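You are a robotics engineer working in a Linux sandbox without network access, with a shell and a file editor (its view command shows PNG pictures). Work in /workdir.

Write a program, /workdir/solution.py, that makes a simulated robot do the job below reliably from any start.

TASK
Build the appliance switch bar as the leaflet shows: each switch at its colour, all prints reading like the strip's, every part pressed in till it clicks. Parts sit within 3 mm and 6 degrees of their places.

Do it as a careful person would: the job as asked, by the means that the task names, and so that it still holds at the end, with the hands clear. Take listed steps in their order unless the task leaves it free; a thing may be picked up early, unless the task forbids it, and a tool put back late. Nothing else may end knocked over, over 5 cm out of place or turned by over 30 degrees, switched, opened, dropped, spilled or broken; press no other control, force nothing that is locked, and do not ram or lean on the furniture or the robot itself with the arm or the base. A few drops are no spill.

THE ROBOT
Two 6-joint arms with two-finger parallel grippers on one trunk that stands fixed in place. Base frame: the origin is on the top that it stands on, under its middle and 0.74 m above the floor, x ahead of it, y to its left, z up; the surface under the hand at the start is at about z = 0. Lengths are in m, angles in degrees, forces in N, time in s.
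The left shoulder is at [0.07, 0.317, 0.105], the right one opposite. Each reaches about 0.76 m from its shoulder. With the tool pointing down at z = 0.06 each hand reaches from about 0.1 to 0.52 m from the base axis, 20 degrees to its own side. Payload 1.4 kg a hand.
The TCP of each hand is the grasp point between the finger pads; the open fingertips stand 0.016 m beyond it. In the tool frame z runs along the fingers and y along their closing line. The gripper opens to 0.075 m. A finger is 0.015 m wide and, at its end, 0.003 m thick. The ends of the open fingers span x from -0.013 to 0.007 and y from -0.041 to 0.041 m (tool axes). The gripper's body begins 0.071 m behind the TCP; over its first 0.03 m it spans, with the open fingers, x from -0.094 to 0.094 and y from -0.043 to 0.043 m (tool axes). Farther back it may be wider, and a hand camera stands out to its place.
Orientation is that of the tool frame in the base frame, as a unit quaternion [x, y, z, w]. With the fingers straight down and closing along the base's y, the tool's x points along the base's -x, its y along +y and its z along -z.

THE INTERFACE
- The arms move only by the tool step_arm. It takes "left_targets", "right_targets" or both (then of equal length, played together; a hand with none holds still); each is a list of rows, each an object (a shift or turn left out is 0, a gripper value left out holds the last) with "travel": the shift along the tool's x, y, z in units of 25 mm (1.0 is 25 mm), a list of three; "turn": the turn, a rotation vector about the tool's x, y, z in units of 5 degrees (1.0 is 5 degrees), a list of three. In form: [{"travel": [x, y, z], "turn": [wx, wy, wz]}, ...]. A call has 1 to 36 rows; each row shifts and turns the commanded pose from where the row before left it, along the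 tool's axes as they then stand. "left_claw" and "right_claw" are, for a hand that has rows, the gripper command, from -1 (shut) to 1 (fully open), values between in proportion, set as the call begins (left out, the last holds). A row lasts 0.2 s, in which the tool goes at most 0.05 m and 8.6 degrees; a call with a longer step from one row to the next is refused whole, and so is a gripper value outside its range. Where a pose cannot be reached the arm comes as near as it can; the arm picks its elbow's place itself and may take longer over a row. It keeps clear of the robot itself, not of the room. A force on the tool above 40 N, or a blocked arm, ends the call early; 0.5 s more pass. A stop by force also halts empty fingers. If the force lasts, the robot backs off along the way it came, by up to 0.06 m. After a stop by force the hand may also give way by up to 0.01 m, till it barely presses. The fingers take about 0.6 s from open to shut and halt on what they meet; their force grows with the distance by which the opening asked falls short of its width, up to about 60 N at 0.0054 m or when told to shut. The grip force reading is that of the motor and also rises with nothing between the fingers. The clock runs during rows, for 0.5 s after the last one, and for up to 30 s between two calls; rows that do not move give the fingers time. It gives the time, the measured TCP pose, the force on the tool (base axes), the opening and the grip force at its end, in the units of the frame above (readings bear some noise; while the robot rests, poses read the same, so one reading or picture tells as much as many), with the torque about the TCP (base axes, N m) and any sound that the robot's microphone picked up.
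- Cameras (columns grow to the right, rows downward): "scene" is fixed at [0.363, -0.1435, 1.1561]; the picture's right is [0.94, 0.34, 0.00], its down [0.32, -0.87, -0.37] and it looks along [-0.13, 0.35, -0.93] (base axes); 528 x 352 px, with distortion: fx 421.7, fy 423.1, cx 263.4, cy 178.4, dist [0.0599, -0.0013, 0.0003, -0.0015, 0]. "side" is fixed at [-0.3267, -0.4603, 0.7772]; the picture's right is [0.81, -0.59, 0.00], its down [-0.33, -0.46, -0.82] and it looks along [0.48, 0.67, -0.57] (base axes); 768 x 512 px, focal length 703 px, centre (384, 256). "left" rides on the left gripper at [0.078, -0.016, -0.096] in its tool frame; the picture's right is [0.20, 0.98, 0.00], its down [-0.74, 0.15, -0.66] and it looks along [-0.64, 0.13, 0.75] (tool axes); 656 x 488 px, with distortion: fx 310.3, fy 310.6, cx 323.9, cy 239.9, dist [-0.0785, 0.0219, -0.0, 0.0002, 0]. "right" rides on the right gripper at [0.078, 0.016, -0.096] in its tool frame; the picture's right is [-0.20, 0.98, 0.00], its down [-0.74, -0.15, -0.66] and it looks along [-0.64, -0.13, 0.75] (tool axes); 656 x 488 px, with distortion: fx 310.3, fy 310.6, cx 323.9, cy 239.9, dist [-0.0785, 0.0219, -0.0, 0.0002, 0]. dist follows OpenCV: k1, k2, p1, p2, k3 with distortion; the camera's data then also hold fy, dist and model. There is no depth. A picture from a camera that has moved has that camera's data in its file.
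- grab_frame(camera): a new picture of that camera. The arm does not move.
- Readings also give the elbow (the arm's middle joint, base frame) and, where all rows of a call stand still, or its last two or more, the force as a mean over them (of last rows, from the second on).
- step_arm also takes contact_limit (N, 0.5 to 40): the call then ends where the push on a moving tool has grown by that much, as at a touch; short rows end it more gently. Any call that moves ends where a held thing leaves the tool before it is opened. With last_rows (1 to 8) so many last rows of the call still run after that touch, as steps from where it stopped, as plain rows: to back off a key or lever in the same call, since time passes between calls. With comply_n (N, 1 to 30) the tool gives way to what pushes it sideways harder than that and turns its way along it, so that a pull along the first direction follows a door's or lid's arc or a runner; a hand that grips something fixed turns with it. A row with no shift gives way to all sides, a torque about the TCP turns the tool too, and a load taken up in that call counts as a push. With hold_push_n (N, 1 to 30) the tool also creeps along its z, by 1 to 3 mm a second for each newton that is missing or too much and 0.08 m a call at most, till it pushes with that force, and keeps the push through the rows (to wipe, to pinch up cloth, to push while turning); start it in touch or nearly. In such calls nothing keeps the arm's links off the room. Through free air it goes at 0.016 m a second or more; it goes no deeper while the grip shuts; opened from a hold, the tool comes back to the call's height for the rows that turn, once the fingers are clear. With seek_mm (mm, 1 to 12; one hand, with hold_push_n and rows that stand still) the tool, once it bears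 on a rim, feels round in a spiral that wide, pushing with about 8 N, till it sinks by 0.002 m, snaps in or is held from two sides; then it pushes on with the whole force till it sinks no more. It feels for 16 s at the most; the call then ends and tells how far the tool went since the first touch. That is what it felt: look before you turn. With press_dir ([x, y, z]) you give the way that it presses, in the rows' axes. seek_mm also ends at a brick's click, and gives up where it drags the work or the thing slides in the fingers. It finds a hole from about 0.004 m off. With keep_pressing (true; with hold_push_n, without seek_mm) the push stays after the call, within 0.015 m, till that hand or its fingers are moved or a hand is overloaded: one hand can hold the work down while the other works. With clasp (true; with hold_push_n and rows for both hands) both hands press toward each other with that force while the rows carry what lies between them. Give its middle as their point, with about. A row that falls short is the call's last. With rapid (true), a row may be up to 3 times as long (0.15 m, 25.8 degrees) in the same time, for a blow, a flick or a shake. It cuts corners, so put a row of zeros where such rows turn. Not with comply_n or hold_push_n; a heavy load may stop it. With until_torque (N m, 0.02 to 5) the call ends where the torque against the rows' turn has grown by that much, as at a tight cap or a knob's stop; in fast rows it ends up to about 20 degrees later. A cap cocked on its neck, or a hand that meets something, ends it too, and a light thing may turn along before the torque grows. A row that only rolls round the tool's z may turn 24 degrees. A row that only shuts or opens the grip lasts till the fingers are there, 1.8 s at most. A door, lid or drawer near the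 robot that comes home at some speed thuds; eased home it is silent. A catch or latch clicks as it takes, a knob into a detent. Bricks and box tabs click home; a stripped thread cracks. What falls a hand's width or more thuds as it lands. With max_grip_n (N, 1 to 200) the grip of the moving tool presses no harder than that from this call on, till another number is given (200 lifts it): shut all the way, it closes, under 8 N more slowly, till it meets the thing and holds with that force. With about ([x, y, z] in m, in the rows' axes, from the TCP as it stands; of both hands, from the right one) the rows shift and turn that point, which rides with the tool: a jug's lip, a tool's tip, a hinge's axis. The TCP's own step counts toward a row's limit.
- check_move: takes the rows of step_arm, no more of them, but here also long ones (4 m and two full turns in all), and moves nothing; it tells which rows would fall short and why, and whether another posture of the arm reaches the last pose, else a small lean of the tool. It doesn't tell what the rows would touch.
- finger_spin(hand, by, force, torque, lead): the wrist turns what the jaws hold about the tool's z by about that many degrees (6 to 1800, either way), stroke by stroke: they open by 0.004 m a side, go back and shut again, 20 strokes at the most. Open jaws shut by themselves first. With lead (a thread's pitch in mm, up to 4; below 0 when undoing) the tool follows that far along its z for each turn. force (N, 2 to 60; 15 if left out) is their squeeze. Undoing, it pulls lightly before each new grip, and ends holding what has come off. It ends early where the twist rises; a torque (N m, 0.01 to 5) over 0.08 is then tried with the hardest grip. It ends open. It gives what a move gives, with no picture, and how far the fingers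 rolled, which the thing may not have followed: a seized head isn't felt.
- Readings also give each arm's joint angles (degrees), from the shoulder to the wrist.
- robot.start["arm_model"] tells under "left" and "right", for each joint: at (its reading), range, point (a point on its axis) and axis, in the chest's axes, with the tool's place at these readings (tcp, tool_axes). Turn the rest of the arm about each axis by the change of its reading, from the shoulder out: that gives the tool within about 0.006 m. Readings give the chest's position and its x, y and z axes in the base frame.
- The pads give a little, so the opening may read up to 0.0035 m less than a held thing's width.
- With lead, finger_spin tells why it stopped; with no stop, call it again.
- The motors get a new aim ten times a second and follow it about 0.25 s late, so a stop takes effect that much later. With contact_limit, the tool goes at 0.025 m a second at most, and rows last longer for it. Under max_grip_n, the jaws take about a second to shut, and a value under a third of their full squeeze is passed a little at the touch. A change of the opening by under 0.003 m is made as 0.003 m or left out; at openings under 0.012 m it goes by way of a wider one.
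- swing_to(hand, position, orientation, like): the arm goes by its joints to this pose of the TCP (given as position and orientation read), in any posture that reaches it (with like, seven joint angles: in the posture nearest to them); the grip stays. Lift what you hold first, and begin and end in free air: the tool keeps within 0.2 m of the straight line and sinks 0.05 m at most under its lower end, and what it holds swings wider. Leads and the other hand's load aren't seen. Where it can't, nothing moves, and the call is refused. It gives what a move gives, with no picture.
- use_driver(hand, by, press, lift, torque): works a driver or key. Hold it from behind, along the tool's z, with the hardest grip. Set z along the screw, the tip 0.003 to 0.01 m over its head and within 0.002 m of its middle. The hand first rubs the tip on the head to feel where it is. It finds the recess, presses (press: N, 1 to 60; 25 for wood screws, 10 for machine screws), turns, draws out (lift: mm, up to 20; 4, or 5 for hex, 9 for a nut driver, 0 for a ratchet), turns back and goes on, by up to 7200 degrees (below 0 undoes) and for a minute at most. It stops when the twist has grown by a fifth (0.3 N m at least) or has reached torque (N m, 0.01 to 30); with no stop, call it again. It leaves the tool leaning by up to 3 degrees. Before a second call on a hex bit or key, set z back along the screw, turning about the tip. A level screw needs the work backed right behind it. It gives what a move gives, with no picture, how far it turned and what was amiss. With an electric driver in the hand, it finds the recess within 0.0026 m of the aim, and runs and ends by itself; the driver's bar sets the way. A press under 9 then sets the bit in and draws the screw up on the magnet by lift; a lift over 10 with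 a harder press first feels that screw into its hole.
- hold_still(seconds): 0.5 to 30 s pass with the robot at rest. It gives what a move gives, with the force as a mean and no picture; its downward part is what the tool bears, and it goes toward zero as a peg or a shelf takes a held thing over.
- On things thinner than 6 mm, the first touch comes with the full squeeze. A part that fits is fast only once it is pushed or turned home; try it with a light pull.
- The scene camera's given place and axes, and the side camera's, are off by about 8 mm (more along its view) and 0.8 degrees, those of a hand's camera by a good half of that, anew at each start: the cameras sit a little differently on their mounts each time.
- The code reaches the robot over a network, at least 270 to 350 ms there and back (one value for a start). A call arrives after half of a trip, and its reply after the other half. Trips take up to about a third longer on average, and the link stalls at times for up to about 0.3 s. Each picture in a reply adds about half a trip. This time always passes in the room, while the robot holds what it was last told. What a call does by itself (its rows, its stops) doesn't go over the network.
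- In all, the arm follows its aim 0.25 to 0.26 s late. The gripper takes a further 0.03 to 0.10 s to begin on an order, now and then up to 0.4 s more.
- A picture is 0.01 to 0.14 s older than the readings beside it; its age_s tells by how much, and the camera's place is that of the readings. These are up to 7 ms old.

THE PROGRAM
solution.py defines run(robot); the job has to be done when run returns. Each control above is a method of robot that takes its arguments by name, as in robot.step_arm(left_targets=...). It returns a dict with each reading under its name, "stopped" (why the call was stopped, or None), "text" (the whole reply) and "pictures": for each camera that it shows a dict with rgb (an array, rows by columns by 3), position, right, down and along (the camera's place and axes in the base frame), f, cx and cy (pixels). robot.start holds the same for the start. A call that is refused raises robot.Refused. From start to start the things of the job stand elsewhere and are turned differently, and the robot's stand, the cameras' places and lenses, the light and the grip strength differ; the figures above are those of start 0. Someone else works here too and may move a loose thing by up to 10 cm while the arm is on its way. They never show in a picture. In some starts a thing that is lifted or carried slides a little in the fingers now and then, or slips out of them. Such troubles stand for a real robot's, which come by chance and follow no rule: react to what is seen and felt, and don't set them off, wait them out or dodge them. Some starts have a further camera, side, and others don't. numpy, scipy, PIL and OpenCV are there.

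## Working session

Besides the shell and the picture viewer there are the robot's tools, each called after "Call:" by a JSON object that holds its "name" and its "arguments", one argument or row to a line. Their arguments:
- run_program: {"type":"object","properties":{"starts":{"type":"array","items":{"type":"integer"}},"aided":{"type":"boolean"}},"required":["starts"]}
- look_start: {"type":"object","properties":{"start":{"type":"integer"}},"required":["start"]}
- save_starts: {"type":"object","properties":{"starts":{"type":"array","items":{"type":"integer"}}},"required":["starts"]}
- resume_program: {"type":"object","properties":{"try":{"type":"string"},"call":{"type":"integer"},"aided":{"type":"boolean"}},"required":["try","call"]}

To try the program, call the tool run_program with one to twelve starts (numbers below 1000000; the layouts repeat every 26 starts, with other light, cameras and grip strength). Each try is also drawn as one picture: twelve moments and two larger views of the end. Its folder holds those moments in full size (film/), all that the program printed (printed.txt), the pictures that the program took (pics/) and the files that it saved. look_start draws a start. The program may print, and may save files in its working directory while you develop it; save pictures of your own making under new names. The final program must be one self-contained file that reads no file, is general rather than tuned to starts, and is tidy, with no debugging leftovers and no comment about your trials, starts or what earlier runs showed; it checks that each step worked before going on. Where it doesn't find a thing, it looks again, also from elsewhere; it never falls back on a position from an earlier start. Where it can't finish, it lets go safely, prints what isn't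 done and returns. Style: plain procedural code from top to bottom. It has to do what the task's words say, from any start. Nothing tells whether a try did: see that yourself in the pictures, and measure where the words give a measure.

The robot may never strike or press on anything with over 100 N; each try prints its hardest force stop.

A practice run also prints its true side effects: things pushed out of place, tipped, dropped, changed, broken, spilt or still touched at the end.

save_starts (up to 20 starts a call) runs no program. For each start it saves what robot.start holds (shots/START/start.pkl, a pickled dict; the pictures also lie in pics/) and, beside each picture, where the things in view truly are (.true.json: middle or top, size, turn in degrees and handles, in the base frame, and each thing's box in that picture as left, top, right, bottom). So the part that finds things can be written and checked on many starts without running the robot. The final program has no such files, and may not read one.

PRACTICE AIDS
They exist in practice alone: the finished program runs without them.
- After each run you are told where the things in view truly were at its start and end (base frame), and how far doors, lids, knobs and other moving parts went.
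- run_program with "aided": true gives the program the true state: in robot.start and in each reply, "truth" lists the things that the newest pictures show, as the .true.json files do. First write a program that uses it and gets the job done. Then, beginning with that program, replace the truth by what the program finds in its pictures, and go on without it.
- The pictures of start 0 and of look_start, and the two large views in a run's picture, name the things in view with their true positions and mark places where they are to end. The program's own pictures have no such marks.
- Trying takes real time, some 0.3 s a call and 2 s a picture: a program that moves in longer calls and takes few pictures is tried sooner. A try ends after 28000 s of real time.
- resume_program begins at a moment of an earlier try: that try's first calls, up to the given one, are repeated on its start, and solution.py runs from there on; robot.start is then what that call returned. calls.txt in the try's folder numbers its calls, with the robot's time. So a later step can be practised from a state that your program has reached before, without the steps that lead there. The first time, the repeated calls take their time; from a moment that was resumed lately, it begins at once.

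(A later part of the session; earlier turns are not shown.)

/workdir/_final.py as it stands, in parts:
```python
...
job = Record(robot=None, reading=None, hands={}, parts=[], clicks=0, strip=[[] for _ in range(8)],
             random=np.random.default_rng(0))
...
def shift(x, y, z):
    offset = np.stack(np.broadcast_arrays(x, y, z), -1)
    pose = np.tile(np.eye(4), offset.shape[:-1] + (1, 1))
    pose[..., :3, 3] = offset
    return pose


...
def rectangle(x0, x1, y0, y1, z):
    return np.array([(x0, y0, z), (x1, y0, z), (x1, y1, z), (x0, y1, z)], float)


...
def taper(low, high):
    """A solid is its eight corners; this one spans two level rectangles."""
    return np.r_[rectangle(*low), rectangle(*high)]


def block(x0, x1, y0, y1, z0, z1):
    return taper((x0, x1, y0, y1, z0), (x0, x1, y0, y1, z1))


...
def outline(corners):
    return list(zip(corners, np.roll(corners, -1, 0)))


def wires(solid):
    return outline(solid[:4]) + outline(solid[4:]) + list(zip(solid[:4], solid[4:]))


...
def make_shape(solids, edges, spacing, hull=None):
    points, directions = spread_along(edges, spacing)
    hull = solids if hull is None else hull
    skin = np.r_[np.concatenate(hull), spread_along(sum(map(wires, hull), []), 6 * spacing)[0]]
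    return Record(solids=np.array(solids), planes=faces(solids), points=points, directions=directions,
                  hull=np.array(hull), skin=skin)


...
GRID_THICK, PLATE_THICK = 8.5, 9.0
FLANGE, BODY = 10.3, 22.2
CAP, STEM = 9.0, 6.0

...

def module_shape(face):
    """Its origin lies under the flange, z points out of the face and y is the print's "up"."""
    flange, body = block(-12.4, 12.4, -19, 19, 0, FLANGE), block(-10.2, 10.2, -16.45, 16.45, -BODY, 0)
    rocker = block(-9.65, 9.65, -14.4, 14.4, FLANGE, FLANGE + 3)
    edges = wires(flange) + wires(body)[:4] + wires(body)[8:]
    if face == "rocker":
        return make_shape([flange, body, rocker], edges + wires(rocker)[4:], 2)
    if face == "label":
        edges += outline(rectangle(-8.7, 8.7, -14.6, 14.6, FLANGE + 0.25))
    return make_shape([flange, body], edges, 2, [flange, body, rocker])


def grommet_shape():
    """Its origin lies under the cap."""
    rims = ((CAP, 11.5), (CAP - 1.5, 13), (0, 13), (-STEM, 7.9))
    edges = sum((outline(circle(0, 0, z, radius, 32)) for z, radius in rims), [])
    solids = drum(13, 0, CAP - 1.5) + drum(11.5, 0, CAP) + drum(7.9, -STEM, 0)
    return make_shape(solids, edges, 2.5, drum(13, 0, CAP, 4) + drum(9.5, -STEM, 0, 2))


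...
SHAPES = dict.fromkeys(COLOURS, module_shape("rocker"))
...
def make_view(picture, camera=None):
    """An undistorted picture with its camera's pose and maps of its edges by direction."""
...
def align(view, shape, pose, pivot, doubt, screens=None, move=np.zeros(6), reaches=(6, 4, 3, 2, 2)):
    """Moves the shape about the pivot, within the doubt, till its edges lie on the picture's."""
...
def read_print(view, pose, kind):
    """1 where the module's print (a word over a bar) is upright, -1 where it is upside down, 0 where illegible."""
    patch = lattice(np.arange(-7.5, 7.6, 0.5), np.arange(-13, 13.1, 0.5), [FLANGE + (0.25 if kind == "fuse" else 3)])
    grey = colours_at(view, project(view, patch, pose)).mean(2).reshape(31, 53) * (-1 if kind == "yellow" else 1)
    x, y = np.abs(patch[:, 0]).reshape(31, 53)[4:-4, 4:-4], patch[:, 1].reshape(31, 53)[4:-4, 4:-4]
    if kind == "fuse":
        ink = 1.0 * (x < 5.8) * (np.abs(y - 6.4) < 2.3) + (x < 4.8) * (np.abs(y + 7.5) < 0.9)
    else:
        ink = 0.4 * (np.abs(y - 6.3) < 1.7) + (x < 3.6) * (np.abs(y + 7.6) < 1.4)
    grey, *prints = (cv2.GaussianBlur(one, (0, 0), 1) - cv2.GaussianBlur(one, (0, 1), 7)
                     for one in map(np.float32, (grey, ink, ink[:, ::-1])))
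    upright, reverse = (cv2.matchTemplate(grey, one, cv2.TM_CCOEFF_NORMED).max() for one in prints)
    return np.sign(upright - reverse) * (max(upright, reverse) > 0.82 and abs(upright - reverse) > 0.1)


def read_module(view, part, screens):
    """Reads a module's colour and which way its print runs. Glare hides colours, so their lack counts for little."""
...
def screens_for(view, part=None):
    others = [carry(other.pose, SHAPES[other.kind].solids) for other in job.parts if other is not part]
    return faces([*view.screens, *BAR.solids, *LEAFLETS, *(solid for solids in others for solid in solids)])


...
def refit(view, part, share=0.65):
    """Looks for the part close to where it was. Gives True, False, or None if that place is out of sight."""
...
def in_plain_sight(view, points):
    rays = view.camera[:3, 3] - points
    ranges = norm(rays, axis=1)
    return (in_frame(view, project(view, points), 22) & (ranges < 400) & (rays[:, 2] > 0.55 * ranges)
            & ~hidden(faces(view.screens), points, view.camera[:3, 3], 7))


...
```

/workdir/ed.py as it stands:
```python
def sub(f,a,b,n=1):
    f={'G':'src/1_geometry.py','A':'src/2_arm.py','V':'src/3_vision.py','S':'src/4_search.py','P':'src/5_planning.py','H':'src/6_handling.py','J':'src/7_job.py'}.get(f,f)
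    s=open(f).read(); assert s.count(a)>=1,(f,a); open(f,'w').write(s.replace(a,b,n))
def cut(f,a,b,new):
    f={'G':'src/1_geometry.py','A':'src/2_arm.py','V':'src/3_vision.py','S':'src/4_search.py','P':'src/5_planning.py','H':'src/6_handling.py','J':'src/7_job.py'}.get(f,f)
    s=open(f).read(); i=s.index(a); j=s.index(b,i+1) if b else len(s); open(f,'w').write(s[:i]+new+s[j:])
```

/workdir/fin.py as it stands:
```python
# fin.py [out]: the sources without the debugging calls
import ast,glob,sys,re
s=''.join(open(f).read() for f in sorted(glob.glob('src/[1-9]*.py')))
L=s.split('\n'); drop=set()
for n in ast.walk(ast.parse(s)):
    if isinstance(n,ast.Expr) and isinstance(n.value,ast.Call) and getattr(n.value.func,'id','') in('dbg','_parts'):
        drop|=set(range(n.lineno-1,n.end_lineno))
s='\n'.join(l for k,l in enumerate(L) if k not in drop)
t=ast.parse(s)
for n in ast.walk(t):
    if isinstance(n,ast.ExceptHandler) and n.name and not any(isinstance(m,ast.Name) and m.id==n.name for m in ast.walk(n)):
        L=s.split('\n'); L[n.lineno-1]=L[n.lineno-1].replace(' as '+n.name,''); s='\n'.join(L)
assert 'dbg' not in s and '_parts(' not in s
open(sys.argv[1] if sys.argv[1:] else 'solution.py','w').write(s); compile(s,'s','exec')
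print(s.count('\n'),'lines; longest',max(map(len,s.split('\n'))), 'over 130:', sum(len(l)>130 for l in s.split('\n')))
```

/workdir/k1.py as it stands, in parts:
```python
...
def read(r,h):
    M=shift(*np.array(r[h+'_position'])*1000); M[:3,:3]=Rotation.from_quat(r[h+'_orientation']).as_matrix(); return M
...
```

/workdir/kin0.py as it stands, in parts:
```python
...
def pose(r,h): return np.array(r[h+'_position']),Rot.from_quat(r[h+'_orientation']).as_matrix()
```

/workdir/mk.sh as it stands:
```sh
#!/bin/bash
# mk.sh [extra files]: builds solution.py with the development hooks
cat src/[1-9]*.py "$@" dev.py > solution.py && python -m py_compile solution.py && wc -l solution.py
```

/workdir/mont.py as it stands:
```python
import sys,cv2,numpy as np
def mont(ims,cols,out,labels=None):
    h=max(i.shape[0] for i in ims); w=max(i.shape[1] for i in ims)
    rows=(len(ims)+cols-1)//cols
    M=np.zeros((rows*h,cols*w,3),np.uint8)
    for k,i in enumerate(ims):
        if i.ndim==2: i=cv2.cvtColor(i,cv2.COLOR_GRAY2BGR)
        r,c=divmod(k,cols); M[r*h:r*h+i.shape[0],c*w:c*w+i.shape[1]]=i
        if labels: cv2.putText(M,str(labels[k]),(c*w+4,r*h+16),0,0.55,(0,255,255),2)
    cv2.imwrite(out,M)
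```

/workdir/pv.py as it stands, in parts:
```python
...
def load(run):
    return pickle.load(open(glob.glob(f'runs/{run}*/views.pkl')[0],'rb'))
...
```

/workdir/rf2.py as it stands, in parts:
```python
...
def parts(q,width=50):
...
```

```bash
cd /workdir; export OMP_NUM_THREADS=1; cat pv.py | head -60; cat ed.py; cat dev.py; cat sm.py; cat fn.sh
```

```text
import sys,pickle,glob
exec(''.join(open(f).read() for f in sorted(glob.glob('src/[1-9]*.py'))))
from mont import mont
np.set_printoptions(suppress=True,linewidth=200,precision=2)
def load(run):
    return pickle.load(open(glob.glob(f'runs/{run}*/views.pkl')[0],'rb'))
def restore(L,k,parts_from=None):
    e=L[k]; p=dict(e['pic']); p['rgb']=cv2.imdecode(p['rgb'],1)
    v=make_view(p,e['camera']); v.tool=e['tool']; v.placed=e['placed']; v.doubt=e['doubt']; v.screens=e['screens']; v.bias=e['bias']
    [setattr(h,'aside',np.r_[75*(h.side>0),FOLDED[1:]]) for h in e['hands'].values()]
    [setattr(h,'usable',True) for h in e['hands'].values()]
    job.hands=e['hands']; v.hand=job.hands[e['hand'].name]
    job.parts=L[k if parts_from is None else parts_from]['parts']
    for x in job.parts:
        if not hasattr(x,'evidence'): x.evidence=1000 if x.print_seen else 0
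    for x,h in zip(job.parts,e['held']):
        if h and parts_from is None: v.hand.held=x
    return v
def draw(v,items,z=1,box=None,dots=True):
    im=np.clip(v.rgb[:,:,::-1],0,255).astype(np.uint8)
    x0,y0,x1,y1=box or (0,0,*v.size)
    im=cv2.resize(im[y0:y1,x0:x1],None,fx=z,fy=z,interpolation=cv2.INTER_CUBIC)
    for shape,pose in items:
        pts,_=visible_edges(v,shape,pose)
        for x,y in project(v,pts,pose):
            cv2.circle(im,(int(round((x-x0+.5)*z-.5)),int(round((y-y0+.5)*z-.5))),0 if z<3 else 1,(255,0,255),-1)
    return im
def around(v,pt,r):
    x,y=project(v,[pt])[0].astype(int); x=int(np.clip(x,r,v.size[0]-r)); y=int(np.clip(y,r,v.size[1]-r)); return (x-r,y-r,x+r,y+r)
if __name__=='__main__':
    L=load(sys.argv[1]); ims=[]; ks=[int(a) for a in sys.argv[2:]]
    for k in ks:
        v=restore(L,k); items=[(SHAPES[p.kind],v.tool@v.hand.grip if p is v.hand.held else p.pose) for p in job.parts]
        ims.append(draw(v,items+[(BAR,np.eye(4))] if len(ks)<3 else [],1 if len(ks)>1 else 2))
    mont(ims,min(len(ks),2 if len(ks)<5 else 3),'v/a.png',ks)
def sub(f,a,b,n=1):
    f={'G':'src/1_geometry.py','A':'src/2_arm.py','V':'src/3_vision.py','S':'src/4_search.py','P':'src/5_planning.py','H':'src/6_handling.py','J':'src/7_job.py'}.get(f,f)
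    s=open(f).read(); assert s.count(a)>=1,(f,a); open(f,'w').write(s.replace(a,b,n))
def cut(f,a,b,new):
    f={'G':'src/1_geometry.py','A':'src/2_arm.py','V':'src/3_vision.py','S':'src/4_search.py','P':'src/5_planning.py','H':'src/6_handling.py','J':'src/7_job.py'}.get(f,f)
    s=open(f).read(); i=s.index(a); j=s.index(b,i+1) if b else len(s); open(f,'w').write(s[:i]+new+s[j:])


# ==== development hooks (not part of the final program)
import pickle as _pk, time as _tm, traceback as _tb, copy as _cp, atexit as _ax
np.set_printoptions(suppress=True, linewidth=200, precision=1)
_SEEN = set(); _LOG = []; _TXT = open('dev.txt', 'w'); _N = [0]
def dbg(*a):
    print('[%d %.0fs v%d]' % (_N[0], job.reading['time'] if job.reading else 0, len(_LOG) - 1), *a, file=_TXT, flush=True)
class _Spy:
    def __init__(s, r): s._r = r; s.start = r.start; s.Refused = r.Refused
    def __getattr__(s, k):
        def f(**kw):
            _N[0] += 1; r = getattr(s._r, k)(**kw)
            if k in ('grab_frame', 'check_move') and (k not in _SEEN or r.get('heard')): _SEEN.add(k); dbg('  KEYS', k, r.get('heard'), list(r))
            if k == 'grab_frame': s.pic = r['pictures'][kw['camera']]; s.truth = r.get('truth')
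            elif k == 'check_move': pass
            else:
                known = ('time', 'left_', 'right_', 'chest', 'left joints', 'right joints')
                extra = [l for l in r['text'].split('\n') if l and not l.startswith(known)]
                if extra or r['stopped']: dbg('  REPLY', k, r['stopped'], '|', extra, [x for x in r if not x.startswith(known) and x not in ('text', 'stopped', 'pictures')])
            return r
        return f
_look = look
def look(hand):
    v = _look(hand); p = dict(job.robot.pic); p['rgb'] = cv2.imencode('.png', p['rgb'])[1]
    _LOG.append(dict(pic=p, tool=v.tool, camera=v.camera, placed=v.placed, doubt=v.doubt, screens=v.screens, hand=_cp.copy(hand), hands={k: _cp.copy(h) for k, h in job.hands.items()},
                     parts=[_cp.copy(x) for x in job.parts], held=[x is hand.held for x in job.parts], call=_N[0], bias=v.bias, clicks=job.clicks, strip=_cp.deepcopy(job.strip), truth=job.robot.truth))
    dbg('look', hand.name, 'at', v.tool[:3, 3], 'q', hand.q.round(), 'placed' if v.placed else 'doubt %s' % v.doubt, 'bias', untwist(v.bias))
    for t in job.robot.truth or []:
        if t['name'] in ('grid frame', 'clip-on face plate') and t['tilt'] > 30: dbg('  TRUTH', t['name'], t['tilt'], t['yaw'])
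    return v
def _parts():
    for p in job.parts: dbg('   part', p.kind, p.pose[:3, 3], 'z', p.pose[:3, 2], 'y', p.pose[:3, 1], 'score %.2f' % p.score, 'ev %d' % p.evidence, 'FITTED' if p.fitted else '')
_run = run
def run(robot):
    t = _tm.time()
    try: _run(_Spy(robot))
    except Exception:
        dbg(_tb.format_exc()); print(_tb.format_exc()[-500:])
    finally:
        _parts(); dbg('real time %.0f cpu %.0f mem %d' % (_tm.time() - t, _tm.process_time(), __import__('resource').getrusage(0).ru_maxrss // 1000)); _pk.dump(_LOG, open('views.pkl', 'wb'))
# sm.py RUN : one line of events a start
import sys,glob,re,collections
for d in sorted(sum((glob.glob(f'runs/{a}*') for a in sys.argv[1:]),[])):
    out=[];last=None;n=0
    for l in open(d+'/dev.txt'):
        m=re.match(r'\[(\d+) (\d+)s v(-?\d+)\] *(.*)',l)
        if not m:
            if 'Error' in l: out.append(l.strip())
            continue
        t=m[4];e=None
        if t.startswith('TROUBLE'): e='!'+('slip' if 'left the tool' in t else t[8:].replace('the part ','').replace('the ','')[:22])
        elif t.startswith('FITTED'): e=t.split()[1][:3].upper()+('' if t.split()[2]==t.split()[4] else '?')
        elif t.startswith('DROP'): e='\n   DROP-'+t.split()[1][:3]
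        elif t.startswith('RECONS'): e='recons'
        elif t.startswith('FALLEN'): e='fallen'+('?' if 'False' in t else '')
        elif t.startswith('NOGRASP'): e='nograsp'
        elif t.startswith('PUT BACK'): e='putback'
        elif t.startswith('PRESS'): e='press'
        elif t.startswith('SHOVE'): e='shove'
        elif t.startswith('BLOCKED'): e='b'
        elif t.startswith('SEEK'): e='seek'
        elif t.startswith('refit False'): e='lost'
        elif t.startswith('PLACE') and re.search(r'-0\.3\]',t): e='topple'
        elif t.startswith('PICK'): e='.'
        elif 'pop' in t and 'heard' in t: e='POP'
        elif t.startswith('real'): e=' '+t
        if e=='.': out.append('.'); last=None
        elif e and e==last: n+=1; out[-1]=re.sub(r'(x\d+)?(@\d+ )$',r'x%d\2'%n,out[-1])
        elif e: out.append(e+('@'+m[3] if e[0] in '!nlpPs' and e!='PLA' else '')+' '); last=e; n=1
    s=''.join(out); print(d[5:],s if len(s)<1300 else s[:600]+' ... '+s[-250:])
f () 
{ 
    awk -v a=$2 -v b=$3 '{ if (match($0,/ v[0-9]+\]/)) { v=substr($0,RSTART+2,RLENGTH-3)+0; if (v>=a && v<=b) print } }' runs/$1/dev.txt | grep -vE "${4:-look|   part}" | cut -c1-${5:-120}
}
```

```bash
cd /workdir; export OMP_NUM_THREADS=1; cat > _e.py <<'EOF'
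from ed import *
cut('G','def module_shape(face):','def grommet_shape','''def module_shape(face):
    """Its origin lies under the flange, z points out of the face and y is the print's "up".
    Its corners are rounded, so the edges that a picture shows lie a little inside its hull."""
    hull = [block(-12.4, 12.4, -19, 19, 0, FLANGE), block(-10.2, 10.2, -16.45, 16.45, -BODY, 0),
            block(-9.65, 9.65, -14.4, 14.4, FLANGE, FLANGE + 3)]
    flange, body = block(-12, 12, -19.05, 19.05, -0.1, 10.5), block(-10.05, 10.05, -16.5, 16.5, -BODY, -0.1)
    rocker = taper((-9.5, 9.5, -14.4, 14.4, 10.5), (-8.9, 8.9, -14.4, 14.4, ROCKER))
    edges = wires(flange) + wires(body)[:4] + wires(body)[8:]
    if face == "rocker":
        return make_shape([flange, body, rocker], edges + wires(rocker), 2, hull)
    if face == "label":
        edges += outline(rectangle(-8.2, 8.2, -14.6, 14.6, LABEL))
    return make_shape([flange, body], edges, 2, hull)


''')
sub('G','FLANGE, BODY = 10.3, 22.2\n','FLANGE, BODY, LABEL, ROCKER = 10.3, 22.2, 10.9, 13.8\n')
sub('V','[FLANGE + (0.25 if kind == "fuse" else 3)]','[LABEL if kind == "fuse" else ROCKER]')
EOF
python _e.py
cat > y21.py <<'EOF'
# old and new model side by side on logged looks: refit of the loose modules, print reading, held modules
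import sys,glob,pickle,copy,types,collections
def mod(d):
    m=types.ModuleType(d); exec(''.join(open(f).read() for f in sorted(glob.glob(d+'/[1-9]*.py'))),m.__dict__); m.dbg=lambda *a:None; return m
O,N=mod('src_048'),mod('src')
import numpy as np,cv2
np.set_printoptions(suppress=True,linewidth=200,precision=2)
R=collections.defaultdict(list)
for d in sorted(glob.glob('runs/048*'))[int(sys.argv[1])::2]:
    L=pickle.load(open(d+'/views.pkl','rb'))
    for k in range(4,len(L)-1,2):
        e=L[k]; p=dict(e['pic']); p['rgb']=cv2.imdecode(p['rgb'],1)
        v=O.make_view(p,e['camera']); v.tool=e['tool']; v.placed=e['placed']; v.doubt=e['doubt']; v.screens=e['screens']; v.bias=e['bias']
        for i,(x,h) in enumerate(zip(e['parts'],e['held'])):
            if x.kind not in O.MODULES or x.fitted or x.evidence!=1000: continue
            if not h and not O.in_plain_sight(v,x.pose[None,:3,3])[0]: continue
            out=[]
            for M in (O,N):
                M.job.hands=e['hands']; M.job.parts=[copy.copy(y) for y in e['parts']]; y=M.job.parts[i]; y.evidence=0
                if h:
                    sc=M.screens_for(v,y); r=M.align(v,M.SHAPES[y.kind],y.pose,v.tool@M.shift(0,0,10),(1.2,.7,1.2,1,2,1),sc); y.pose=r.pose; y.score=r.score; M.read_module(v,y,sc); t=True
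                else: t=M.refit(v,y)
                out.append((t,y.score,y.evidence==1000,y.kind==x.kind,y.pose[:3,1]@x.pose[:3,1]>0,np.linalg.norm((y.pose-x.pose)[:3,3])))
            R[(h,x.kind=='fuse')].append(out)
for key,rows in R.items():
    for j,name in enumerate(('old','new')):
        a=[r[j] for r in rows]; ok=[r for r in a if r[0]]
        print('held' if key[0] else 'loose','fuse' if key[1] else 'switch',name,'n',len(a),'True',len(ok),'False',sum(r[0] is False for r in a),'score %.2f'%np.mean([r[1] for r in ok]),
              'legible',sum(r[2] for r in ok),'wrong kind (legible)',sum(r[2] and not r[3] for r in ok),'flipped',sum(not r[4] for r in ok),'moved %.2f'%np.median([r[5] for r in ok]))
EOF
(python y21.py 0 > o0.txt 2>&1 & python y21.py 1 > o1.txt 2>&1; wait); cat o0.txt o1.txt
```

```text
loose switch old n 33 True 31 False 1 score 0.82 legible 20 wrong kind (legible) 0 flipped 0 moved 1.46
loose switch new n 33 True 31 False 1 score 0.79 legible 20 wrong kind (legible) 0 flipped 0 moved 1.55
loose fuse old n 100 True 95 False 1 score 0.81 legible 55 wrong kind (legible) 0 flipped 0 moved 1.19
loose fuse new n 100 True 96 False 1 score 0.80 legible 56 wrong kind (legible) 0 flipped 0 moved 1.21
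held switch old n 91 True 91 False 0 score 0.72 legible 84 wrong kind (legible) 0 flipped 0 moved 0.57
held switch new n 91 True 91 False 0 score 0.77 legible 84 wrong kind (legible) 0 flipped 0 moved 0.55
held fuse old n 84 True 84 False 0 score 0.75 legible 78 wrong kind (legible) 0 flipped 0 moved 0.47
held fuse new n 84 True 84 False 0 score 0.80 legible 78 wrong kind (legible) 0 flipped 0 moved 0.64
loose switch old n 35 True 34 False 0 score 0.80 legible 24 wrong kind (legible) 0 flipped 0 moved 1.44
loose switch new n 35 True 34 False 0 score 0.78 legible 24 wrong kind (legible) 0 flipped 0 moved 1.63
loose fuse old n 76 True 69 False 0 score 0.80 legible 41 wrong kind (legible) 0 flipped 0 moved 1.37
loose fuse new n 76 True 68 False 1 score 0.82 legible 42 wrong kind (legible) 0 flipped 0 moved 1.47
held switch old n 103 True 103 False 0 score 0.76 legible 85 wrong kind (legible) 0 flipped 0 moved 0.35
held switch new n 103 True 103 False 0 score 0.79 legible 86 wrong kind (legible) 0 flipped 0 moved 0.52
held fuse old n 83 True 83 False 0 score 0.76 legible 77 wrong kind (legible) 0 flipped 0 moved 0.47
held fuse new n 83 True 83 False 0 score 0.80 legible 77 wrong kind (legible) 0 flipped 0 moved 0.60
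```

```bash
cd /workdir; python fin.py _final.py; python lint.py; ./mk.sh; cp -r src src_049
```

```text
1975 lines; longest 120 over 130: 0
unused top {'run', '_'}
attrs never read set()
2041 solution.py
```

Call:
{"name": "run_program", "arguments": {
  "starts": [128,129,130,131,132,133,134,135,136,137,138,139]
}}

```text
start 128: the program ran to its end; ended at 1230 s after 600 calls; force stops 0; side effects: none; picture: runs/049_start128/film.png
truly, at the start (base frame, m): cable grommet middle [0.298, 0.06, 0.008], turned -101.0 degrees; cable grommet middle [0.186, 0.153, 0.008], turned -163.0 degrees; grid frame middle [0.42, 0.465, 0.017], turned -90.0 degrees; red oven switch module middle [0.146, 0.052, 0.012], turned 70.0 degrees; blue fridge switch module middle [0.149, 0.295, 0.012], turned 1.0 degrees; green washer switch module middle [0.362, 0.427, 0.012], turned -165.0 degrees; yellow hood switch module middle [0.295, 0.541, 0.012], turned -76.0 degrees; fuse module middle [0.057, 0.494, 0.012], turned -155.0 degrees; fuse module middle [0.133, 0.407, 0.012], turned -166.0 degrees; fuse module middle [0.126, -0.081, 0.012], turned 10.0 degrees; fuse module middle [0.315, 0.648, 0.012], turned 19.0 degrees; clip-on face plate middle [0.42, 0.155, 0.017], turned -90.0 degrees; red tap valve middle [0.415, -0.25, 0.035], turned -90.0 degrees; cross handle middle [0.33, -0.265, 0.007], turned -100.0 degrees; blue tap valve middle [0.415, -0.18, 0.035], turned -90.0 degrees; spout bush middle [0.33, -0.175, 0.011], turned -90.0 degrees
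truly, at the end (base frame, m): cable grommet middle [0.285, 0.25, 0.024], turned -56.0 degrees; cable grommet middle [0.285, 0.37, 0.024], turned -84.0 degrees; grid frame middle [0.285, 0.31, 0.053], turned -90.0 degrees; red oven switch module middle [0.285, 0.401, 0.053], turned -90.0 degrees; blue fridge switch module middle [0.285, 0.349, 0.053], turned -90.0 degrees; green washer switch module middle [0.285, 0.297, 0.053], turned -90.0 degrees; yellow hood switch module middle [0.285, 0.245, 0.053], turned -90.0 degrees; fuse module middle [0.285, 0.375, 0.052], turned -90.0 degrees; fuse module middle [0.285, 0.323, 0.052], turned -90.0 degrees; fuse module middle [0.285, 0.219, 0.052], turned -90.0 degrees; fuse module middle [0.285, 0.271, 0.052], turned -90.0 degrees; clip-on face plate middle [0.285, 0.31, 0.062], turned -90.0 degrees; pillar base ring middle [0.245, -0.275, 0.004], turned -90.0 degrees; cross handle middle [0.33, -0.265, 0.007], turned -100.0 degrees; blue index button middle [0.245, -0.2, 0.008], turned -90.0 degrees; spout bush middle [0.33, -0.175, 0.011], turned -90.0 degrees

start 129: the program ran to its end; ended at 1219 s after 605 calls; force stops 0; side effects: none; picture: runs/049_start129/film.png
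truly, at the start (base frame, m): cable grommet middle [0.089, 0.043, 0.008], turned 158.0 degrees; cable grommet middle [0.236, 0.063, 0.008], turned 12.0 degrees; grid frame middle [0.42, 0.465, 0.017], turned -90.0 degrees; red oven switch module middle [0.31, -0.063, 0.012], turned -121.0 degrees; blue fridge switch module middle [0.208, 0.424, 0.012], turned -170.0 degrees; green washer switch module middle [0.251, 0.642, 0.012], turned 155.0 degrees; yellow hood switch module middle [0.371, 0.766, 0.012], turned 147.0 degrees; fuse module middle [0.428, 0.65, 0.012], turned -129.0 degrees; fuse module middle [0.239, 0.739, 0.012], turned 49.0 degrees; fuse module middle [0.305, 0.016, 0.012], turned -86.0 degrees; fuse module middle [0.314, 0.62, 0.012], turned 7.0 degrees; clip-on face plate middle [0.42, 0.155, 0.017], turned -90.0 degrees; red tap valve middle [0.415, -0.25, 0.035], turned -90.0 degrees; cross handle middle [0.33, -0.265, 0.007], turned -100.0 degrees; blue tap valve middle [0.415, -0.18, 0.035], turned -90.0 degrees; spout bush middle [0.33, -0.175, 0.011], turned -90.0 degrees
truly, at the end (base frame, m): cable grommet middle [0.285, 0.37, 0.024], turned -80.0 degrees; cable grommet middle [0.285, 0.25, 0.024], turned 56.0 degrees; grid frame middle [0.285, 0.31, 0.053], turned -90.0 degrees; red oven switch module middle [0.285, 0.401, 0.053], turned -90.0 degrees; blue fridge switch module middle [0.285, 0.349, 0.053], turned -90.0 degrees; green washer switch module middle [0.285, 0.297, 0.053], turned -90.0 degrees; yellow hood switch module middle [0.285, 0.245, 0.053], turned -90.0 degrees; fuse module middle [0.285, 0.271, 0.052], turned -90.0 degrees; fuse module middle [0.285, 0.323, 0.052], turned -90.0 degrees; fuse module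 middle [0.285, 0.219, 0.052], turned -90.0 degrees; fuse module middle [0.285, 0.375, 0.052], turned -90.0 degrees; clip-on face plate middle [0.285, 0.31, 0.062], turned -90.0 degrees; pillar base ring middle [0.245, -0.275, 0.004], turned -90.0 degrees; cross handle middle [0.33, -0.265, 0.007], turned -100.0 degrees; blue index button middle [0.245, -0.2, 0.008], turned -90.0 degrees; spout bush middle [0.33, -0.175, 0.011], turned -90.0 degrees

start 130: the program ran to its end; ended at 1240 s after 611 calls; force stops 0; side effects: none; picture: runs/049_start130/film.png
truly, at the start (base frame, m): cable grommet middle [0.185, 0.033, 0.008], turned 79.0 degrees; cable grommet middle [0.432, -0.024, 0.008], turned 90.0 degrees; grid frame middle [0.42, 0.465, 0.017], turned -90.0 degrees; red oven switch module middle [0.191, 0.104, 0.012], turned -147.0 degrees; blue fridge switch module middle [0.323, 0.581, 0.012], turned 138.0 degrees; green washer switch module middle [0.203, 0.317, 0.012], turned 142.0 degrees; yellow hood switch module middle [0.181, 0.491, 0.012], turned 23.0 degrees; fuse module middle [0.257, 0.553, 0.012], turned -120.0 degrees; fuse module middle [0.4, 0.696, 0.012], turned 71.0 degrees; fuse module middle [0.306, -0.003, 0.012], turned 74.0 degrees; fuse module middle [0.442, 0.626, 0.012], turned -115.0 degrees; clip-on face plate middle [0.42, 0.155, 0.017], turned -90.0 degrees; red tap valve middle [0.415, -0.25, 0.035], turned -90.0 degrees; cross handle middle [0.33, -0.265, 0.007], turned -100.0 degrees; blue tap valve middle [0.415, -0.18, 0.035], turned -90.0 degrees; spout bush middle [0.33, -0.175, 0.011], turned -90.0 degrees
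truly, at the end (base frame, m): cable grommet middle [0.285, 0.37, 0.024], turned -136.0 degrees; cable grommet middle [0.285, 0.25, 0.024], turned 135.0 degrees; grid frame middle [0.285, 0.31, 0.053], turned -90.0 degrees; red oven switch module middle [0.285, 0.401, 0.053], turned -90.0 degrees; blue fridge switch module middle [0.285, 0.349, 0.053], turned -90.0 degrees; green washer switch module middle [0.285, 0.297, 0.053], turned -90.0 degrees; yellow hood switch module middle [0.285, 0.245, 0.053], turned -90.0 degrees; fuse module middle [0.285, 0.375, 0.052], turned -90.0 degrees; fuse module middle [0.285, 0.323, 0.052], turned -90.0 degrees; fuse module middle [0.285, 0.219, 0.052], turned -90.0 degrees; fuse module middle [0.285, 0.271, 0.052], turned -90.0 degrees; clip-on face plate middle [0.285, 0.31, 0.062], turned -90.0 degrees; pillar base ring middle [0.245, -0.275, 0.004], turned -90.0 degrees; cross handle middle [0.33, -0.265, 0.007], turned -100.0 degrees; blue index button middle [0.245, -0.2, 0.008], turned -90.0 degrees; spout bush middle [0.33, -0.175, 0.011], turned -90.0 degrees

start 131: the program ran to its end; ended at 1323 s after 626 calls; force stops 0; side effects: none; picture: runs/049_start131/film.png
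truly, at the start (base frame, m): cable grommet middle [0.262, 0.1, 0.008], turned -168.0 degrees; cable grommet middle [0.325, 0.075, 0.008], turned -125.0 degrees; grid frame middle [0.42, 0.465, 0.017], turned -90.0 degrees; red oven switch module middle [0.29, -0.001, 0.012], turned 60.0 degrees; blue fridge switch module middle [0.143, 0.67, 0.012], turned -72.0 degrees; green washer switch module middle [0.252, 0.576, 0.012], turned -7.0 degrees; yellow hood switch module middle [0.449, 0.665, 0.012], turned -102.0 degrees; fuse module middle [0.163, 0.379, 0.012], turned 7.0 degrees; fuse module middle [0.208, 0.509, 0.012], turned 174.0 degrees; fuse module middle [0.106, 0.042, 0.012], turned 71.0 degrees; fuse module middle [0.263, 0.642, 0.012], turned -89.0 degrees; clip-on face plate middle [0.42, 0.155, 0.017], turned -90.0 degrees; red tap valve middle [0.415, -0.25, 0.035], turned -90.0 degrees; cross handle middle [0.33, -0.265, 0.007], turned -100.0 degrees; blue tap valve middle [0.415, -0.18, 0.035], turned -90.0 degrees; spout bush middle [0.33, -0.175, 0.011], turned -90.0 degrees
truly, at the end (base frame, m): cable grommet middle [0.285, 0.25, 0.024], turned -124.0 degrees; cable grommet middle [0.285, 0.37, 0.024], turned -77.0 degrees; grid frame middle [0.285, 0.31, 0.053], turned -90.0 degrees; red oven switch module middle [0.285, 0.401, 0.053], turned -90.0 degrees; blue fridge switch module middle [0.285, 0.349, 0.053], turned -90.0 degrees; green washer switch module middle [0.285, 0.297, 0.053], turned -90.0 degrees; yellow hood switch module middle [0.285, 0.245, 0.053], turned -90.0 degrees; fuse module middle [0.285, 0.271, 0.052], turned -90.0 degrees; fuse module middle [0.285, 0.375, 0.052], turned -90.0 degrees; fuse module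 middle [0.285, 0.219, 0.052], turned -90.0 degrees; fuse module middle [0.285, 0.323, 0.052], turned -90.0 degrees; clip-on face plate middle [0.285, 0.31, 0.062], turned -90.0 degrees; pillar base ring middle [0.245, -0.275, 0.004], turned -90.0 degrees; cross handle middle [0.33, -0.265, 0.007], turned -100.0 degrees; blue index button middle [0.245, -0.2, 0.008], turned -90.0 degrees; spout bush middle [0.33, -0.175, 0.011], turned -90.0 degrees

start 132: the program ran to its end; ended at 1350 s after 676 calls; force stops 0; side effects: none; picture: runs/049_start132/film.png
truly, at the start (base frame, m): cable grommet middle [0.419, -0.044, 0.008], turned 18.0 degrees; cable grommet middle [0.204, 0.244, 0.008], turned -14.0 degrees; grid frame middle [0.42, 0.465, 0.017], turned -90.0 degrees; red oven switch module middle [0.338, 0.13, 0.012], turned 166.0 degrees; blue fridge switch module middle [0.341, 0.672, 0.012], turned 82.0 degrees; green washer switch module middle [0.36, 0.293, 0.012], turned -1.0 degrees; yellow hood switch module middle [0.135, 0.545, 0.012], turned -68.0 degrees; fuse module middle [0.254, 0.635, 0.012], turned 158.0 degrees; fuse module middle [0.268, 0.52, 0.012], turned 73.0 degrees; fuse module middle [0.089, 0.153, 0.012], turned -4.0 degrees; fuse module middle [0.338, 0.562, 0.012], turned -152.0 degrees; clip-on face plate middle [0.42, 0.155, 0.017], turned -90.0 degrees; red tap valve middle [0.415, -0.25, 0.035], turned -90.0 degrees; cross handle middle [0.33, -0.265, 0.007], turned -100.0 degrees; blue tap valve middle [0.415, -0.18, 0.035], turned -90.0 degrees; spout bush middle [0.33, -0.175, 0.011], turned -90.0 degrees
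truly, at the end (base frame, m): cable grommet middle [0.285, 0.37, 0.024], turned 64.0 degrees; cable grommet middle [0.285, 0.25, 0.024], turned -30.0 degrees; grid frame middle [0.285, 0.31, 0.053], turned -90.0 degrees; red oven switch module middle [0.285, 0.401, 0.053], turned -90.0 degrees; blue fridge switch module middle [0.285, 0.349, 0.053], turned -90.0 degrees; green washer switch module middle [0.285, 0.297, 0.053], turned -90.0 degrees; yellow hood switch module middle [0.285, 0.245, 0.053], turned -90.0 degrees; fuse module middle [0.285, 0.271, 0.052], turned -90.0 degrees; fuse module middle [0.285, 0.375, 0.052], turned -90.0 degrees; fuse module middle [0.285, 0.219, 0.052], turned -90.0 degrees; fuse module middle [0.285, 0.323, 0.052], turned -90.0 degrees; clip-on face plate middle [0.285, 0.31, 0.062], turned -90.0 degrees; pillar base ring middle [0.245, -0.275, 0.004], turned -90.0 degrees; cross handle middle [0.33, -0.265, 0.007], turned -100.0 degrees; blue index button middle [0.245, -0.2, 0.008], turned -90.0 degrees; spout bush middle [0.33, -0.175, 0.011], turned -90.0 degrees

start 133: the program ran to its end; ended at 1136 s after 557 calls; force stops 0; side effects: none; picture: runs/049_start133/film.png
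truly, at the start (base frame, m): cable grommet middle [0.18, 0.111, 0.008], turned 8.0 degrees; cable grommet middle [0.254, -0.013, 0.008], turned 10.0 degrees; grid frame middle [0.42, 0.465, 0.017], turned -90.0 degrees; red oven switch module middle [0.291, 0.13, 0.012], turned 80.0 degrees; blue fridge switch module middle [0.051, 0.562, 0.012], turned 119.0 degrees; green washer switch module middle [0.2, 0.336, 0.012], turned -13.0 degrees; yellow hood switch module middle [0.33, 0.751, 0.012], turned -166.0 degrees; fuse module middle [0.175, 0.661, 0.012], turned 168.0 degrees; fuse module middle [0.169, 0.569, 0.012], turned 130.0 degrees; fuse module middle [0.341, 0.033, 0.012], turned -93.0 degrees; fuse module middle [0.342, 0.622, 0.012], turned -158.0 degrees; clip-on face plate middle [0.42, 0.155, 0.017], turned -90.0 degrees; red tap valve middle [0.415, -0.25, 0.035], turned -90.0 degrees; cross handle middle [0.33, -0.265, 0.007], turned -100.0 degrees; blue tap valve middle [0.415, -0.18, 0.035], turned -90.0 degrees; spout bush middle [0.33, -0.175, 0.011], turned -90.0 degrees
truly, at the end (base frame, m): cable grommet middle [0.285, 0.25, 0.024], turned 72.0 degrees; cable grommet middle [0.285, 0.37, 0.024], turned 72.0 degrees; grid frame middle [0.285, 0.31, 0.053], turned -90.0 degrees; red oven switch module middle [0.285, 0.401, 0.053], turned -90.0 degrees; blue fridge switch module middle [0.285, 0.349, 0.053], turned -90.0 degrees; green washer switch module middle [0.285, 0.297, 0.053], turned -90.0 degrees; yellow hood switch module middle [0.285, 0.245, 0.053], turned -90.0 degrees; fuse module middle [0.285, 0.271, 0.052], turned -90.0 degrees; fuse module middle [0.285, 0.323, 0.052], turned -90.0 degrees; fuse module middle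 [0.285, 0.219, 0.052], turned -90.0 degrees; fuse module middle [0.285, 0.375, 0.052], turned -90.0 degrees; clip-on face plate middle [0.285, 0.31, 0.062], turned -90.0 degrees; pillar base ring middle [0.245, -0.275, 0.004], turned -90.0 degrees; cross handle middle [0.33, -0.265, 0.007], turned -100.0 degrees; blue index button middle [0.245, -0.2, 0.008], turned -90.0 degrees; spout bush middle [0.33, -0.175, 0.011], turned -90.0 degrees

start 134: the program ran to its end; ended at 1116 s after 552 calls; force stops 0; side effects: none; picture: runs/049_start134/film.png
truly, at the start (base frame, m): cable grommet middle [0.215, 0.381, 0.008], turned -118.0 degrees; cable grommet middle [0.389, -0.072, 0.008], turned -177.0 degrees; grid frame middle [0.42, 0.465, 0.017], turned -90.0 degrees; red oven switch module middle [0.118, 0.121, 0.012], turned -117.0 degrees; blue fridge switch module middle [0.282, 0.601, 0.012], turned 69.0 degrees; green washer switch module middle [0.231, 0.679, 0.012], turned -75.0 degrees; yellow hood switch module middle [0.25, 0.537, 0.012], turned -83.0 degrees; fuse module middle [0.334, 0.696, 0.012], turned -30.0 degrees; fuse module middle [0.201, 0.284, 0.012], turned 74.0 degrees; fuse module middle [0.26, 0.043, 0.012], turned 173.0 degrees; fuse module middle [0.14, 0.473, 0.012], turned -128.0 degrees; clip-on face plate middle [0.42, 0.155, 0.017], turned -90.0 degrees; red tap valve middle [0.415, -0.25, 0.035], turned -90.0 degrees; cross handle middle [0.33, -0.265, 0.007], turned -100.0 degrees; blue tap valve middle [0.415, -0.18, 0.035], turned -90.0 degrees; spout bush middle [0.33, -0.175, 0.011], turned -90.0 degrees
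truly, at the end (base frame, m): cable grommet middle [0.285, 0.37, 0.024], turned -118.0 degrees; cable grommet middle [0.285, 0.25, 0.024], turned -135.0 degrees; grid frame middle [0.285, 0.31, 0.053], turned -90.0 degrees; red oven switch module middle [0.285, 0.401, 0.053], turned -90.0 degrees; blue fridge switch module middle [0.285, 0.349, 0.053], turned -90.0 degrees; green washer switch module middle [0.285, 0.297, 0.053], turned -90.0 degrees; yellow hood switch module middle [0.285, 0.245, 0.053], turned -90.0 degrees; fuse module middle [0.285, 0.323, 0.052], turned -90.0 degrees; fuse module middle [0.285, 0.219, 0.052], turned -90.0 degrees; fuse module middle [0.285, 0.271, 0.052], turned -90.0 degrees; fuse module middle [0.285, 0.375, 0.052], turned -90.0 degrees; clip-on face plate middle [0.285, 0.31, 0.062], turned -90.0 degrees; pillar base ring middle [0.245, -0.275, 0.004], turned -90.0 degrees; cross handle middle [0.33, -0.265, 0.007], turned -100.0 degrees; blue index button middle [0.245, -0.2, 0.008], turned -90.0 degrees; spout bush middle [0.33, -0.175, 0.011], turned -90.0 degrees

start 135: the program ran to its end; ended at 1576 s after 782 calls; force stops 0; side effects: none; picture: runs/049_start135/film.png
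truly, at the start (base frame, m): cable grommet middle [0.147, 0.09, 0.008], turned -5.0 degrees; cable grommet middle [0.09, -0.164, 0.008], turned -85.0 degrees; grid frame middle [0.42, 0.265, 0.017], turned -90.0 degrees; red oven switch module middle [0.103, 0.022, 0.012], turned -117.0 degrees; blue fridge switch module middle [0.211, 0.454, 0.012], turned 26.0 degrees; green washer switch module middle [0.126, 0.206, 0.012], turned 88.0 degrees; yellow hood switch module middle [0.262, 0.336, 0.012], turned -68.0 degrees; fuse module middle [0.359, 0.142, 0.012], turned -170.0 degrees; fuse module middle [0.333, 0.39, 0.012], turned 63.0 degrees; fuse module middle [0.426, -0.288, 0.012], turned 74.0 degrees; fuse module middle [0.21, 0.193, 0.012], turned -10.0 degrees; clip-on face plate middle [0.42, -0.045, 0.017], turned -90.0 degrees; blue tap valve middle [0.415, -0.38, 0.035], turned -90.0 degrees; spout bush middle [0.33, -0.375, 0.011], turned -90.0 degrees; valve shroud middle [0.255, -0.325, 0.017], turned -90.0 degrees; red tap valve middle [0.415, -0.45, 0.035], turned -90.0 degrees
truly, at the end (base frame, m): cable grommet middle [0.285, 0.05, 0.024], turned 73.0 degrees; cable grommet middle [0.285, 0.17, 0.024], turned 35.0 degrees; grid frame middle [0.285, 0.11, 0.053], turned -90.0 degrees; red oven switch module middle [0.285, 0.201, 0.053], turned -90.0 degrees; blue fridge switch module middle [0.285, 0.149, 0.053], turned -90.0 degrees; green washer switch module middle [0.285, 0.097, 0.053], turned -90.0 degrees; yellow hood switch module middle [0.285, 0.045, 0.053], turned -90.0 degrees; fuse module middle [0.285, 0.175, 0.052], turned -90.0 degrees; fuse module middle [0.285, 0.123, 0.052], turned -90.0 degrees; fuse module middle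 [0.285, 0.019, 0.052], turned -90.0 degrees; fuse module middle [0.285, 0.071, 0.052], turned -90.0 degrees; clip-on face plate middle [0.285, 0.11, 0.062], turned -90.0 degrees; valve shroud middle [0.255, -0.325, 0.017], turned -90.0 degrees; spout bush middle [0.33, -0.375, 0.011], turned -90.0 degrees; blue index button middle [0.245, -0.4, 0.008], turned -90.0 degrees; blue tap valve middle [0.415, -0.38, 0.035], turned -90.0 degrees

start 136: the program ran to its end; ended at 1247 s after 590 calls; force stops 0; side effects: none; picture: runs/049_start136/film.png
truly, at the start (base frame, m): cable grommet middle [0.321, 0.098, 0.008], turned -81.0 degrees; cable grommet middle [0.109, -0.083, 0.008], turned -51.0 degrees; grid frame middle [0.42, 0.465, 0.017], turned -90.0 degrees; red oven switch module middle [0.173, 0.207, 0.012], turned 10.0 degrees; blue fridge switch module middle [0.191, 0.418, 0.012], turned 154.0 degrees; green washer switch module middle [0.36, 0.262, 0.012], turned 179.0 degrees; yellow hood switch module middle [0.156, 0.603, 0.012], turned -175.0 degrees; fuse module middle [0.32, 0.526, 0.012], turned 46.0 degrees; fuse module middle [0.259, 0.605, 0.012], turned -47.0 degrees; fuse module middle [0.179, 0.05, 0.012], turned -88.0 degrees; fuse module middle [0.179, 0.504, 0.012], turned -110.0 degrees; clip-on face plate middle [0.42, 0.155, 0.017], turned -90.0 degrees; red tap valve middle [0.415, -0.25, 0.035], turned -90.0 degrees; cross handle middle [0.33, -0.265, 0.007], turned -100.0 degrees; blue tap valve middle [0.415, -0.18, 0.035], turned -90.0 degrees; spout bush middle [0.33, -0.175, 0.011], turned -90.0 degrees
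truly, at the end (base frame, m): cable grommet middle [0.285, 0.25, 0.024], turned -49.0 degrees; cable grommet middle [0.285, 0.37, 0.024], turned 72.0 degrees; grid frame middle [0.285, 0.31, 0.053], turned -90.0 degrees; red oven switch module middle [0.285, 0.401, 0.053], turned -90.0 degrees; blue fridge switch module middle [0.285, 0.349, 0.053], turned -90.0 degrees; green washer switch module middle [0.285, 0.297, 0.053], turned -90.0 degrees; yellow hood switch module middle [0.285, 0.245, 0.053], turned -90.0 degrees; fuse module middle [0.285, 0.375, 0.052], turned -90.0 degrees; fuse module middle [0.285, 0.271, 0.052], turned -90.0 degrees; fuse module middle [0.285, 0.219, 0.052], turned -90.0 degrees; fuse module middle [0.285, 0.323, 0.052], turned -90.0 degrees; clip-on face plate middle [0.285, 0.31, 0.062], turned -90.0 degrees; pillar base ring middle [0.245, -0.275, 0.004], turned -90.0 degrees; cross handle middle [0.33, -0.265, 0.007], turned -100.0 degrees; blue index button middle [0.245, -0.2, 0.008], turned -90.0 degrees; spout bush middle [0.33, -0.175, 0.011], turned -90.0 degrees

start 137: the program ran to its end; ended at 1170 s after 592 calls; force stops 0; side effects: none; picture: runs/049_start137/film.png
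truly, at the start (base frame, m): cable grommet middle [0.212, 0.182, 0.008], turned 98.0 degrees; cable grommet middle [0.082, 0.097, 0.008], turned -16.0 degrees; grid frame middle [0.42, 0.465, 0.017], turned -90.0 degrees; red oven switch module middle [0.359, -0.028, 0.012], turned -122.0 degrees; blue fridge switch module middle [0.268, 0.696, 0.012], turned -44.0 degrees; green washer switch module middle [0.368, 0.645, 0.012], turned -81.0 degrees; yellow hood switch module middle [0.132, 0.685, 0.012], turned 159.0 degrees; fuse module middle [0.337, 0.533, 0.012], turned 155.0 degrees; fuse module middle [0.188, 0.408, 0.012], turned 46.0 degrees; fuse module middle [0.366, 0.247, 0.012], turned 103.0 degrees; fuse module middle [0.157, 0.578, 0.012], turned 134.0 degrees; clip-on face plate middle [0.42, 0.155, 0.017], turned -90.0 degrees; red tap valve middle [0.415, -0.25, 0.035], turned -90.0 degrees; cross handle middle [0.33, -0.265, 0.007], turned -100.0 degrees; blue tap valve middle [0.415, -0.18, 0.035], turned -90.0 degrees; spout bush middle [0.33, -0.175, 0.011], turned -90.0 degrees
truly, at the end (base frame, m): cable grommet middle [0.285, 0.25, 0.024], turned 100.0 degrees; cable grommet middle [0.285, 0.37, 0.024], turned 106.0 degrees; grid frame middle [0.285, 0.31, 0.053], turned -90.0 degrees; red oven switch module middle [0.285, 0.401, 0.053], turned -90.0 degrees; blue fridge switch module middle [0.285, 0.349, 0.053], turned -90.0 degrees; green washer switch module middle [0.285, 0.297, 0.053], turned -90.0 degrees; yellow hood switch module middle [0.285, 0.245, 0.053], turned -90.0 degrees; fuse module middle [0.285, 0.271, 0.052], turned -90.0 degrees; fuse module middle [0.285, 0.375, 0.052], turned -90.0 degrees; fuse module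 middle [0.285, 0.219, 0.052], turned -90.0 degrees; fuse module middle [0.285, 0.323, 0.052], turned -90.0 degrees; clip-on face plate middle [0.285, 0.31, 0.062], turned -90.0 degrees; pillar base ring middle [0.245, -0.275, 0.004], turned -90.0 degrees; cross handle middle [0.33, -0.265, 0.007], turned -100.0 degrees; blue index button middle [0.245, -0.2, 0.008], turned -90.0 degrees; spout bush middle [0.33, -0.175, 0.011], turned -90.0 degrees

start 138: the program ran to its end; ended at 1247 s after 603 calls; force stops 0; side effects: none; picture: runs/049_start138/film.png
truly, at the start (base frame, m): cable grommet middle [0.183, -0.241, 0.008], turned 28.0 degrees; cable grommet middle [0.196, -0.108, 0.008], turned 169.0 degrees; grid frame middle [0.42, 0.265, 0.017], turned -90.0 degrees; red oven switch module middle [0.155, 0.057, 0.012], turned 167.0 degrees; blue fridge switch module middle [0.286, 0.506, 0.012], turned 109.0 degrees; green washer switch module middle [0.241, 0.381, 0.012], turned -94.0 degrees; yellow hood switch module middle [0.242, 0.303, 0.012], turned -119.0 degrees; fuse module middle [0.202, 0.231, 0.012], turned 29.0 degrees; fuse module middle [0.364, 0.239, 0.012], turned 30.0 degrees; fuse module middle [0.081, -0.105, 0.012], turned 143.0 degrees; fuse module middle [0.228, 0.511, 0.012], turned 5.0 degrees; clip-on face plate middle [0.42, -0.045, 0.017], turned -90.0 degrees; blue tap valve middle [0.415, -0.38, 0.035], turned -90.0 degrees; spout bush middle [0.33, -0.375, 0.011], turned -90.0 degrees; valve shroud middle [0.255, -0.325, 0.017], turned -90.0 degrees; red tap valve middle [0.415, -0.45, 0.035], turned -90.0 degrees
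truly, at the end (base frame, m): cable grommet middle [0.285, 0.17, 0.024], turned 12.0 degrees; cable grommet middle [0.285, 0.05, 0.024], turned -115.0 degrees; grid frame middle [0.285, 0.11, 0.053], turned -90.0 degrees; red oven switch module middle [0.285, 0.201, 0.053], turned -90.0 degrees; blue fridge switch module middle [0.285, 0.149, 0.053], turned -90.0 degrees; green washer switch module middle [0.285, 0.097, 0.053], turned -90.0 degrees; yellow hood switch module middle [0.285, 0.045, 0.053], turned -90.0 degrees; fuse module middle [0.285, 0.175, 0.052], turned -90.0 degrees; fuse module middle [0.285, 0.071, 0.052], turned -90.0 degrees; fuse module middle [0.285, 0.123, 0.052], turned -90.0 degrees; fuse module middle [0.285, 0.019, 0.052], turned -90.0 degrees; clip-on face plate middle [0.285, 0.11, 0.062], turned -90.0 degrees; valve shroud middle [0.255, -0.325, 0.017], turned -90.0 degrees; spout bush middle [0.33, -0.375, 0.011], turned -90.0 degrees; blue index button middle [0.245, -0.4, 0.008], turned -90.0 degrees; blue tap valve middle [0.415, -0.38, 0.035], turned -90.0 degrees

start 139: the program ran to its end; ended at 1139 s after 563 calls; force stops 0; side effects: none; picture: runs/049_start139/film.png
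truly, at the start (base frame, m): cable grommet middle [0.187, 0.005, 0.008], turned -140.0 degrees; cable grommet middle [0.416, -0.024, 0.008], turned -14.0 degrees; grid frame middle [0.42, 0.465, 0.017], turned -90.0 degrees; red oven switch module middle [0.137, 0.09, 0.012], turned 72.0 degrees; blue fridge switch module middle [0.332, 0.513, 0.012], turned 110.0 degrees; green washer switch module middle [0.09, 0.486, 0.012], turned 33.0 degrees; yellow hood switch module middle [0.302, 0.719, 0.012], turned -141.0 degrees; fuse module middle [0.203, 0.276, 0.012], turned -129.0 degrees; fuse module middle [0.277, 0.592, 0.012], turned 167.0 degrees; fuse module middle [0.298, 0.129, 0.012], turned 21.0 degrees; fuse module middle [0.208, 0.47, 0.012], turned 174.0 degrees; clip-on face plate middle [0.42, 0.155, 0.017], turned -90.0 degrees; red tap valve middle [0.415, -0.25, 0.035], turned -90.0 degrees; cross handle middle [0.33, -0.265, 0.007], turned -100.0 degrees; blue tap valve middle [0.415, -0.18, 0.035], turned -90.0 degrees; spout bush middle [0.33, -0.175, 0.011], turned -90.0 degrees
truly, at the end (base frame, m): cable grommet middle [0.285, 0.25, 0.024], turned -79.0 degrees; grid frame middle [0.285, 0.31, 0.053], turned -90.0 degrees; red oven switch module middle [0.285, 0.401, 0.053], turned -90.0 degrees; blue fridge switch module middle [0.285, 0.349, 0.053], turned -90.0 degrees; green washer switch module middle [0.285, 0.297, 0.053], turned -90.0 degrees; yellow hood switch module middle [0.285, 0.245, 0.053], turned -90.0 degrees; fuse module middle [0.285, 0.271, 0.052], turned -90.0 degrees; fuse module middle [0.285, 0.375, 0.052], turned -90.0 degrees; fuse module middle [0.285, 0.219, 0.052], turned -90.0 degrees; fuse module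 middle [0.285, 0.323, 0.052], turned -90.0 degrees; clip-on face plate middle [0.285, 0.31, 0.062], turned -90.0 degrees; pillar base ring middle [0.245, -0.275, 0.004], turned -90.0 degrees; cross handle middle [0.33, -0.265, 0.007], turned -100.0 degrees; blue index button middle [0.245, -0.2, 0.008], turned -90.0 degrees; spout bush middle [0.33, -0.175, 0.011], turned -90.0 degrees; red tap valve middle [0.415, -0.25, 0.035], turned -90.0 degrees
```

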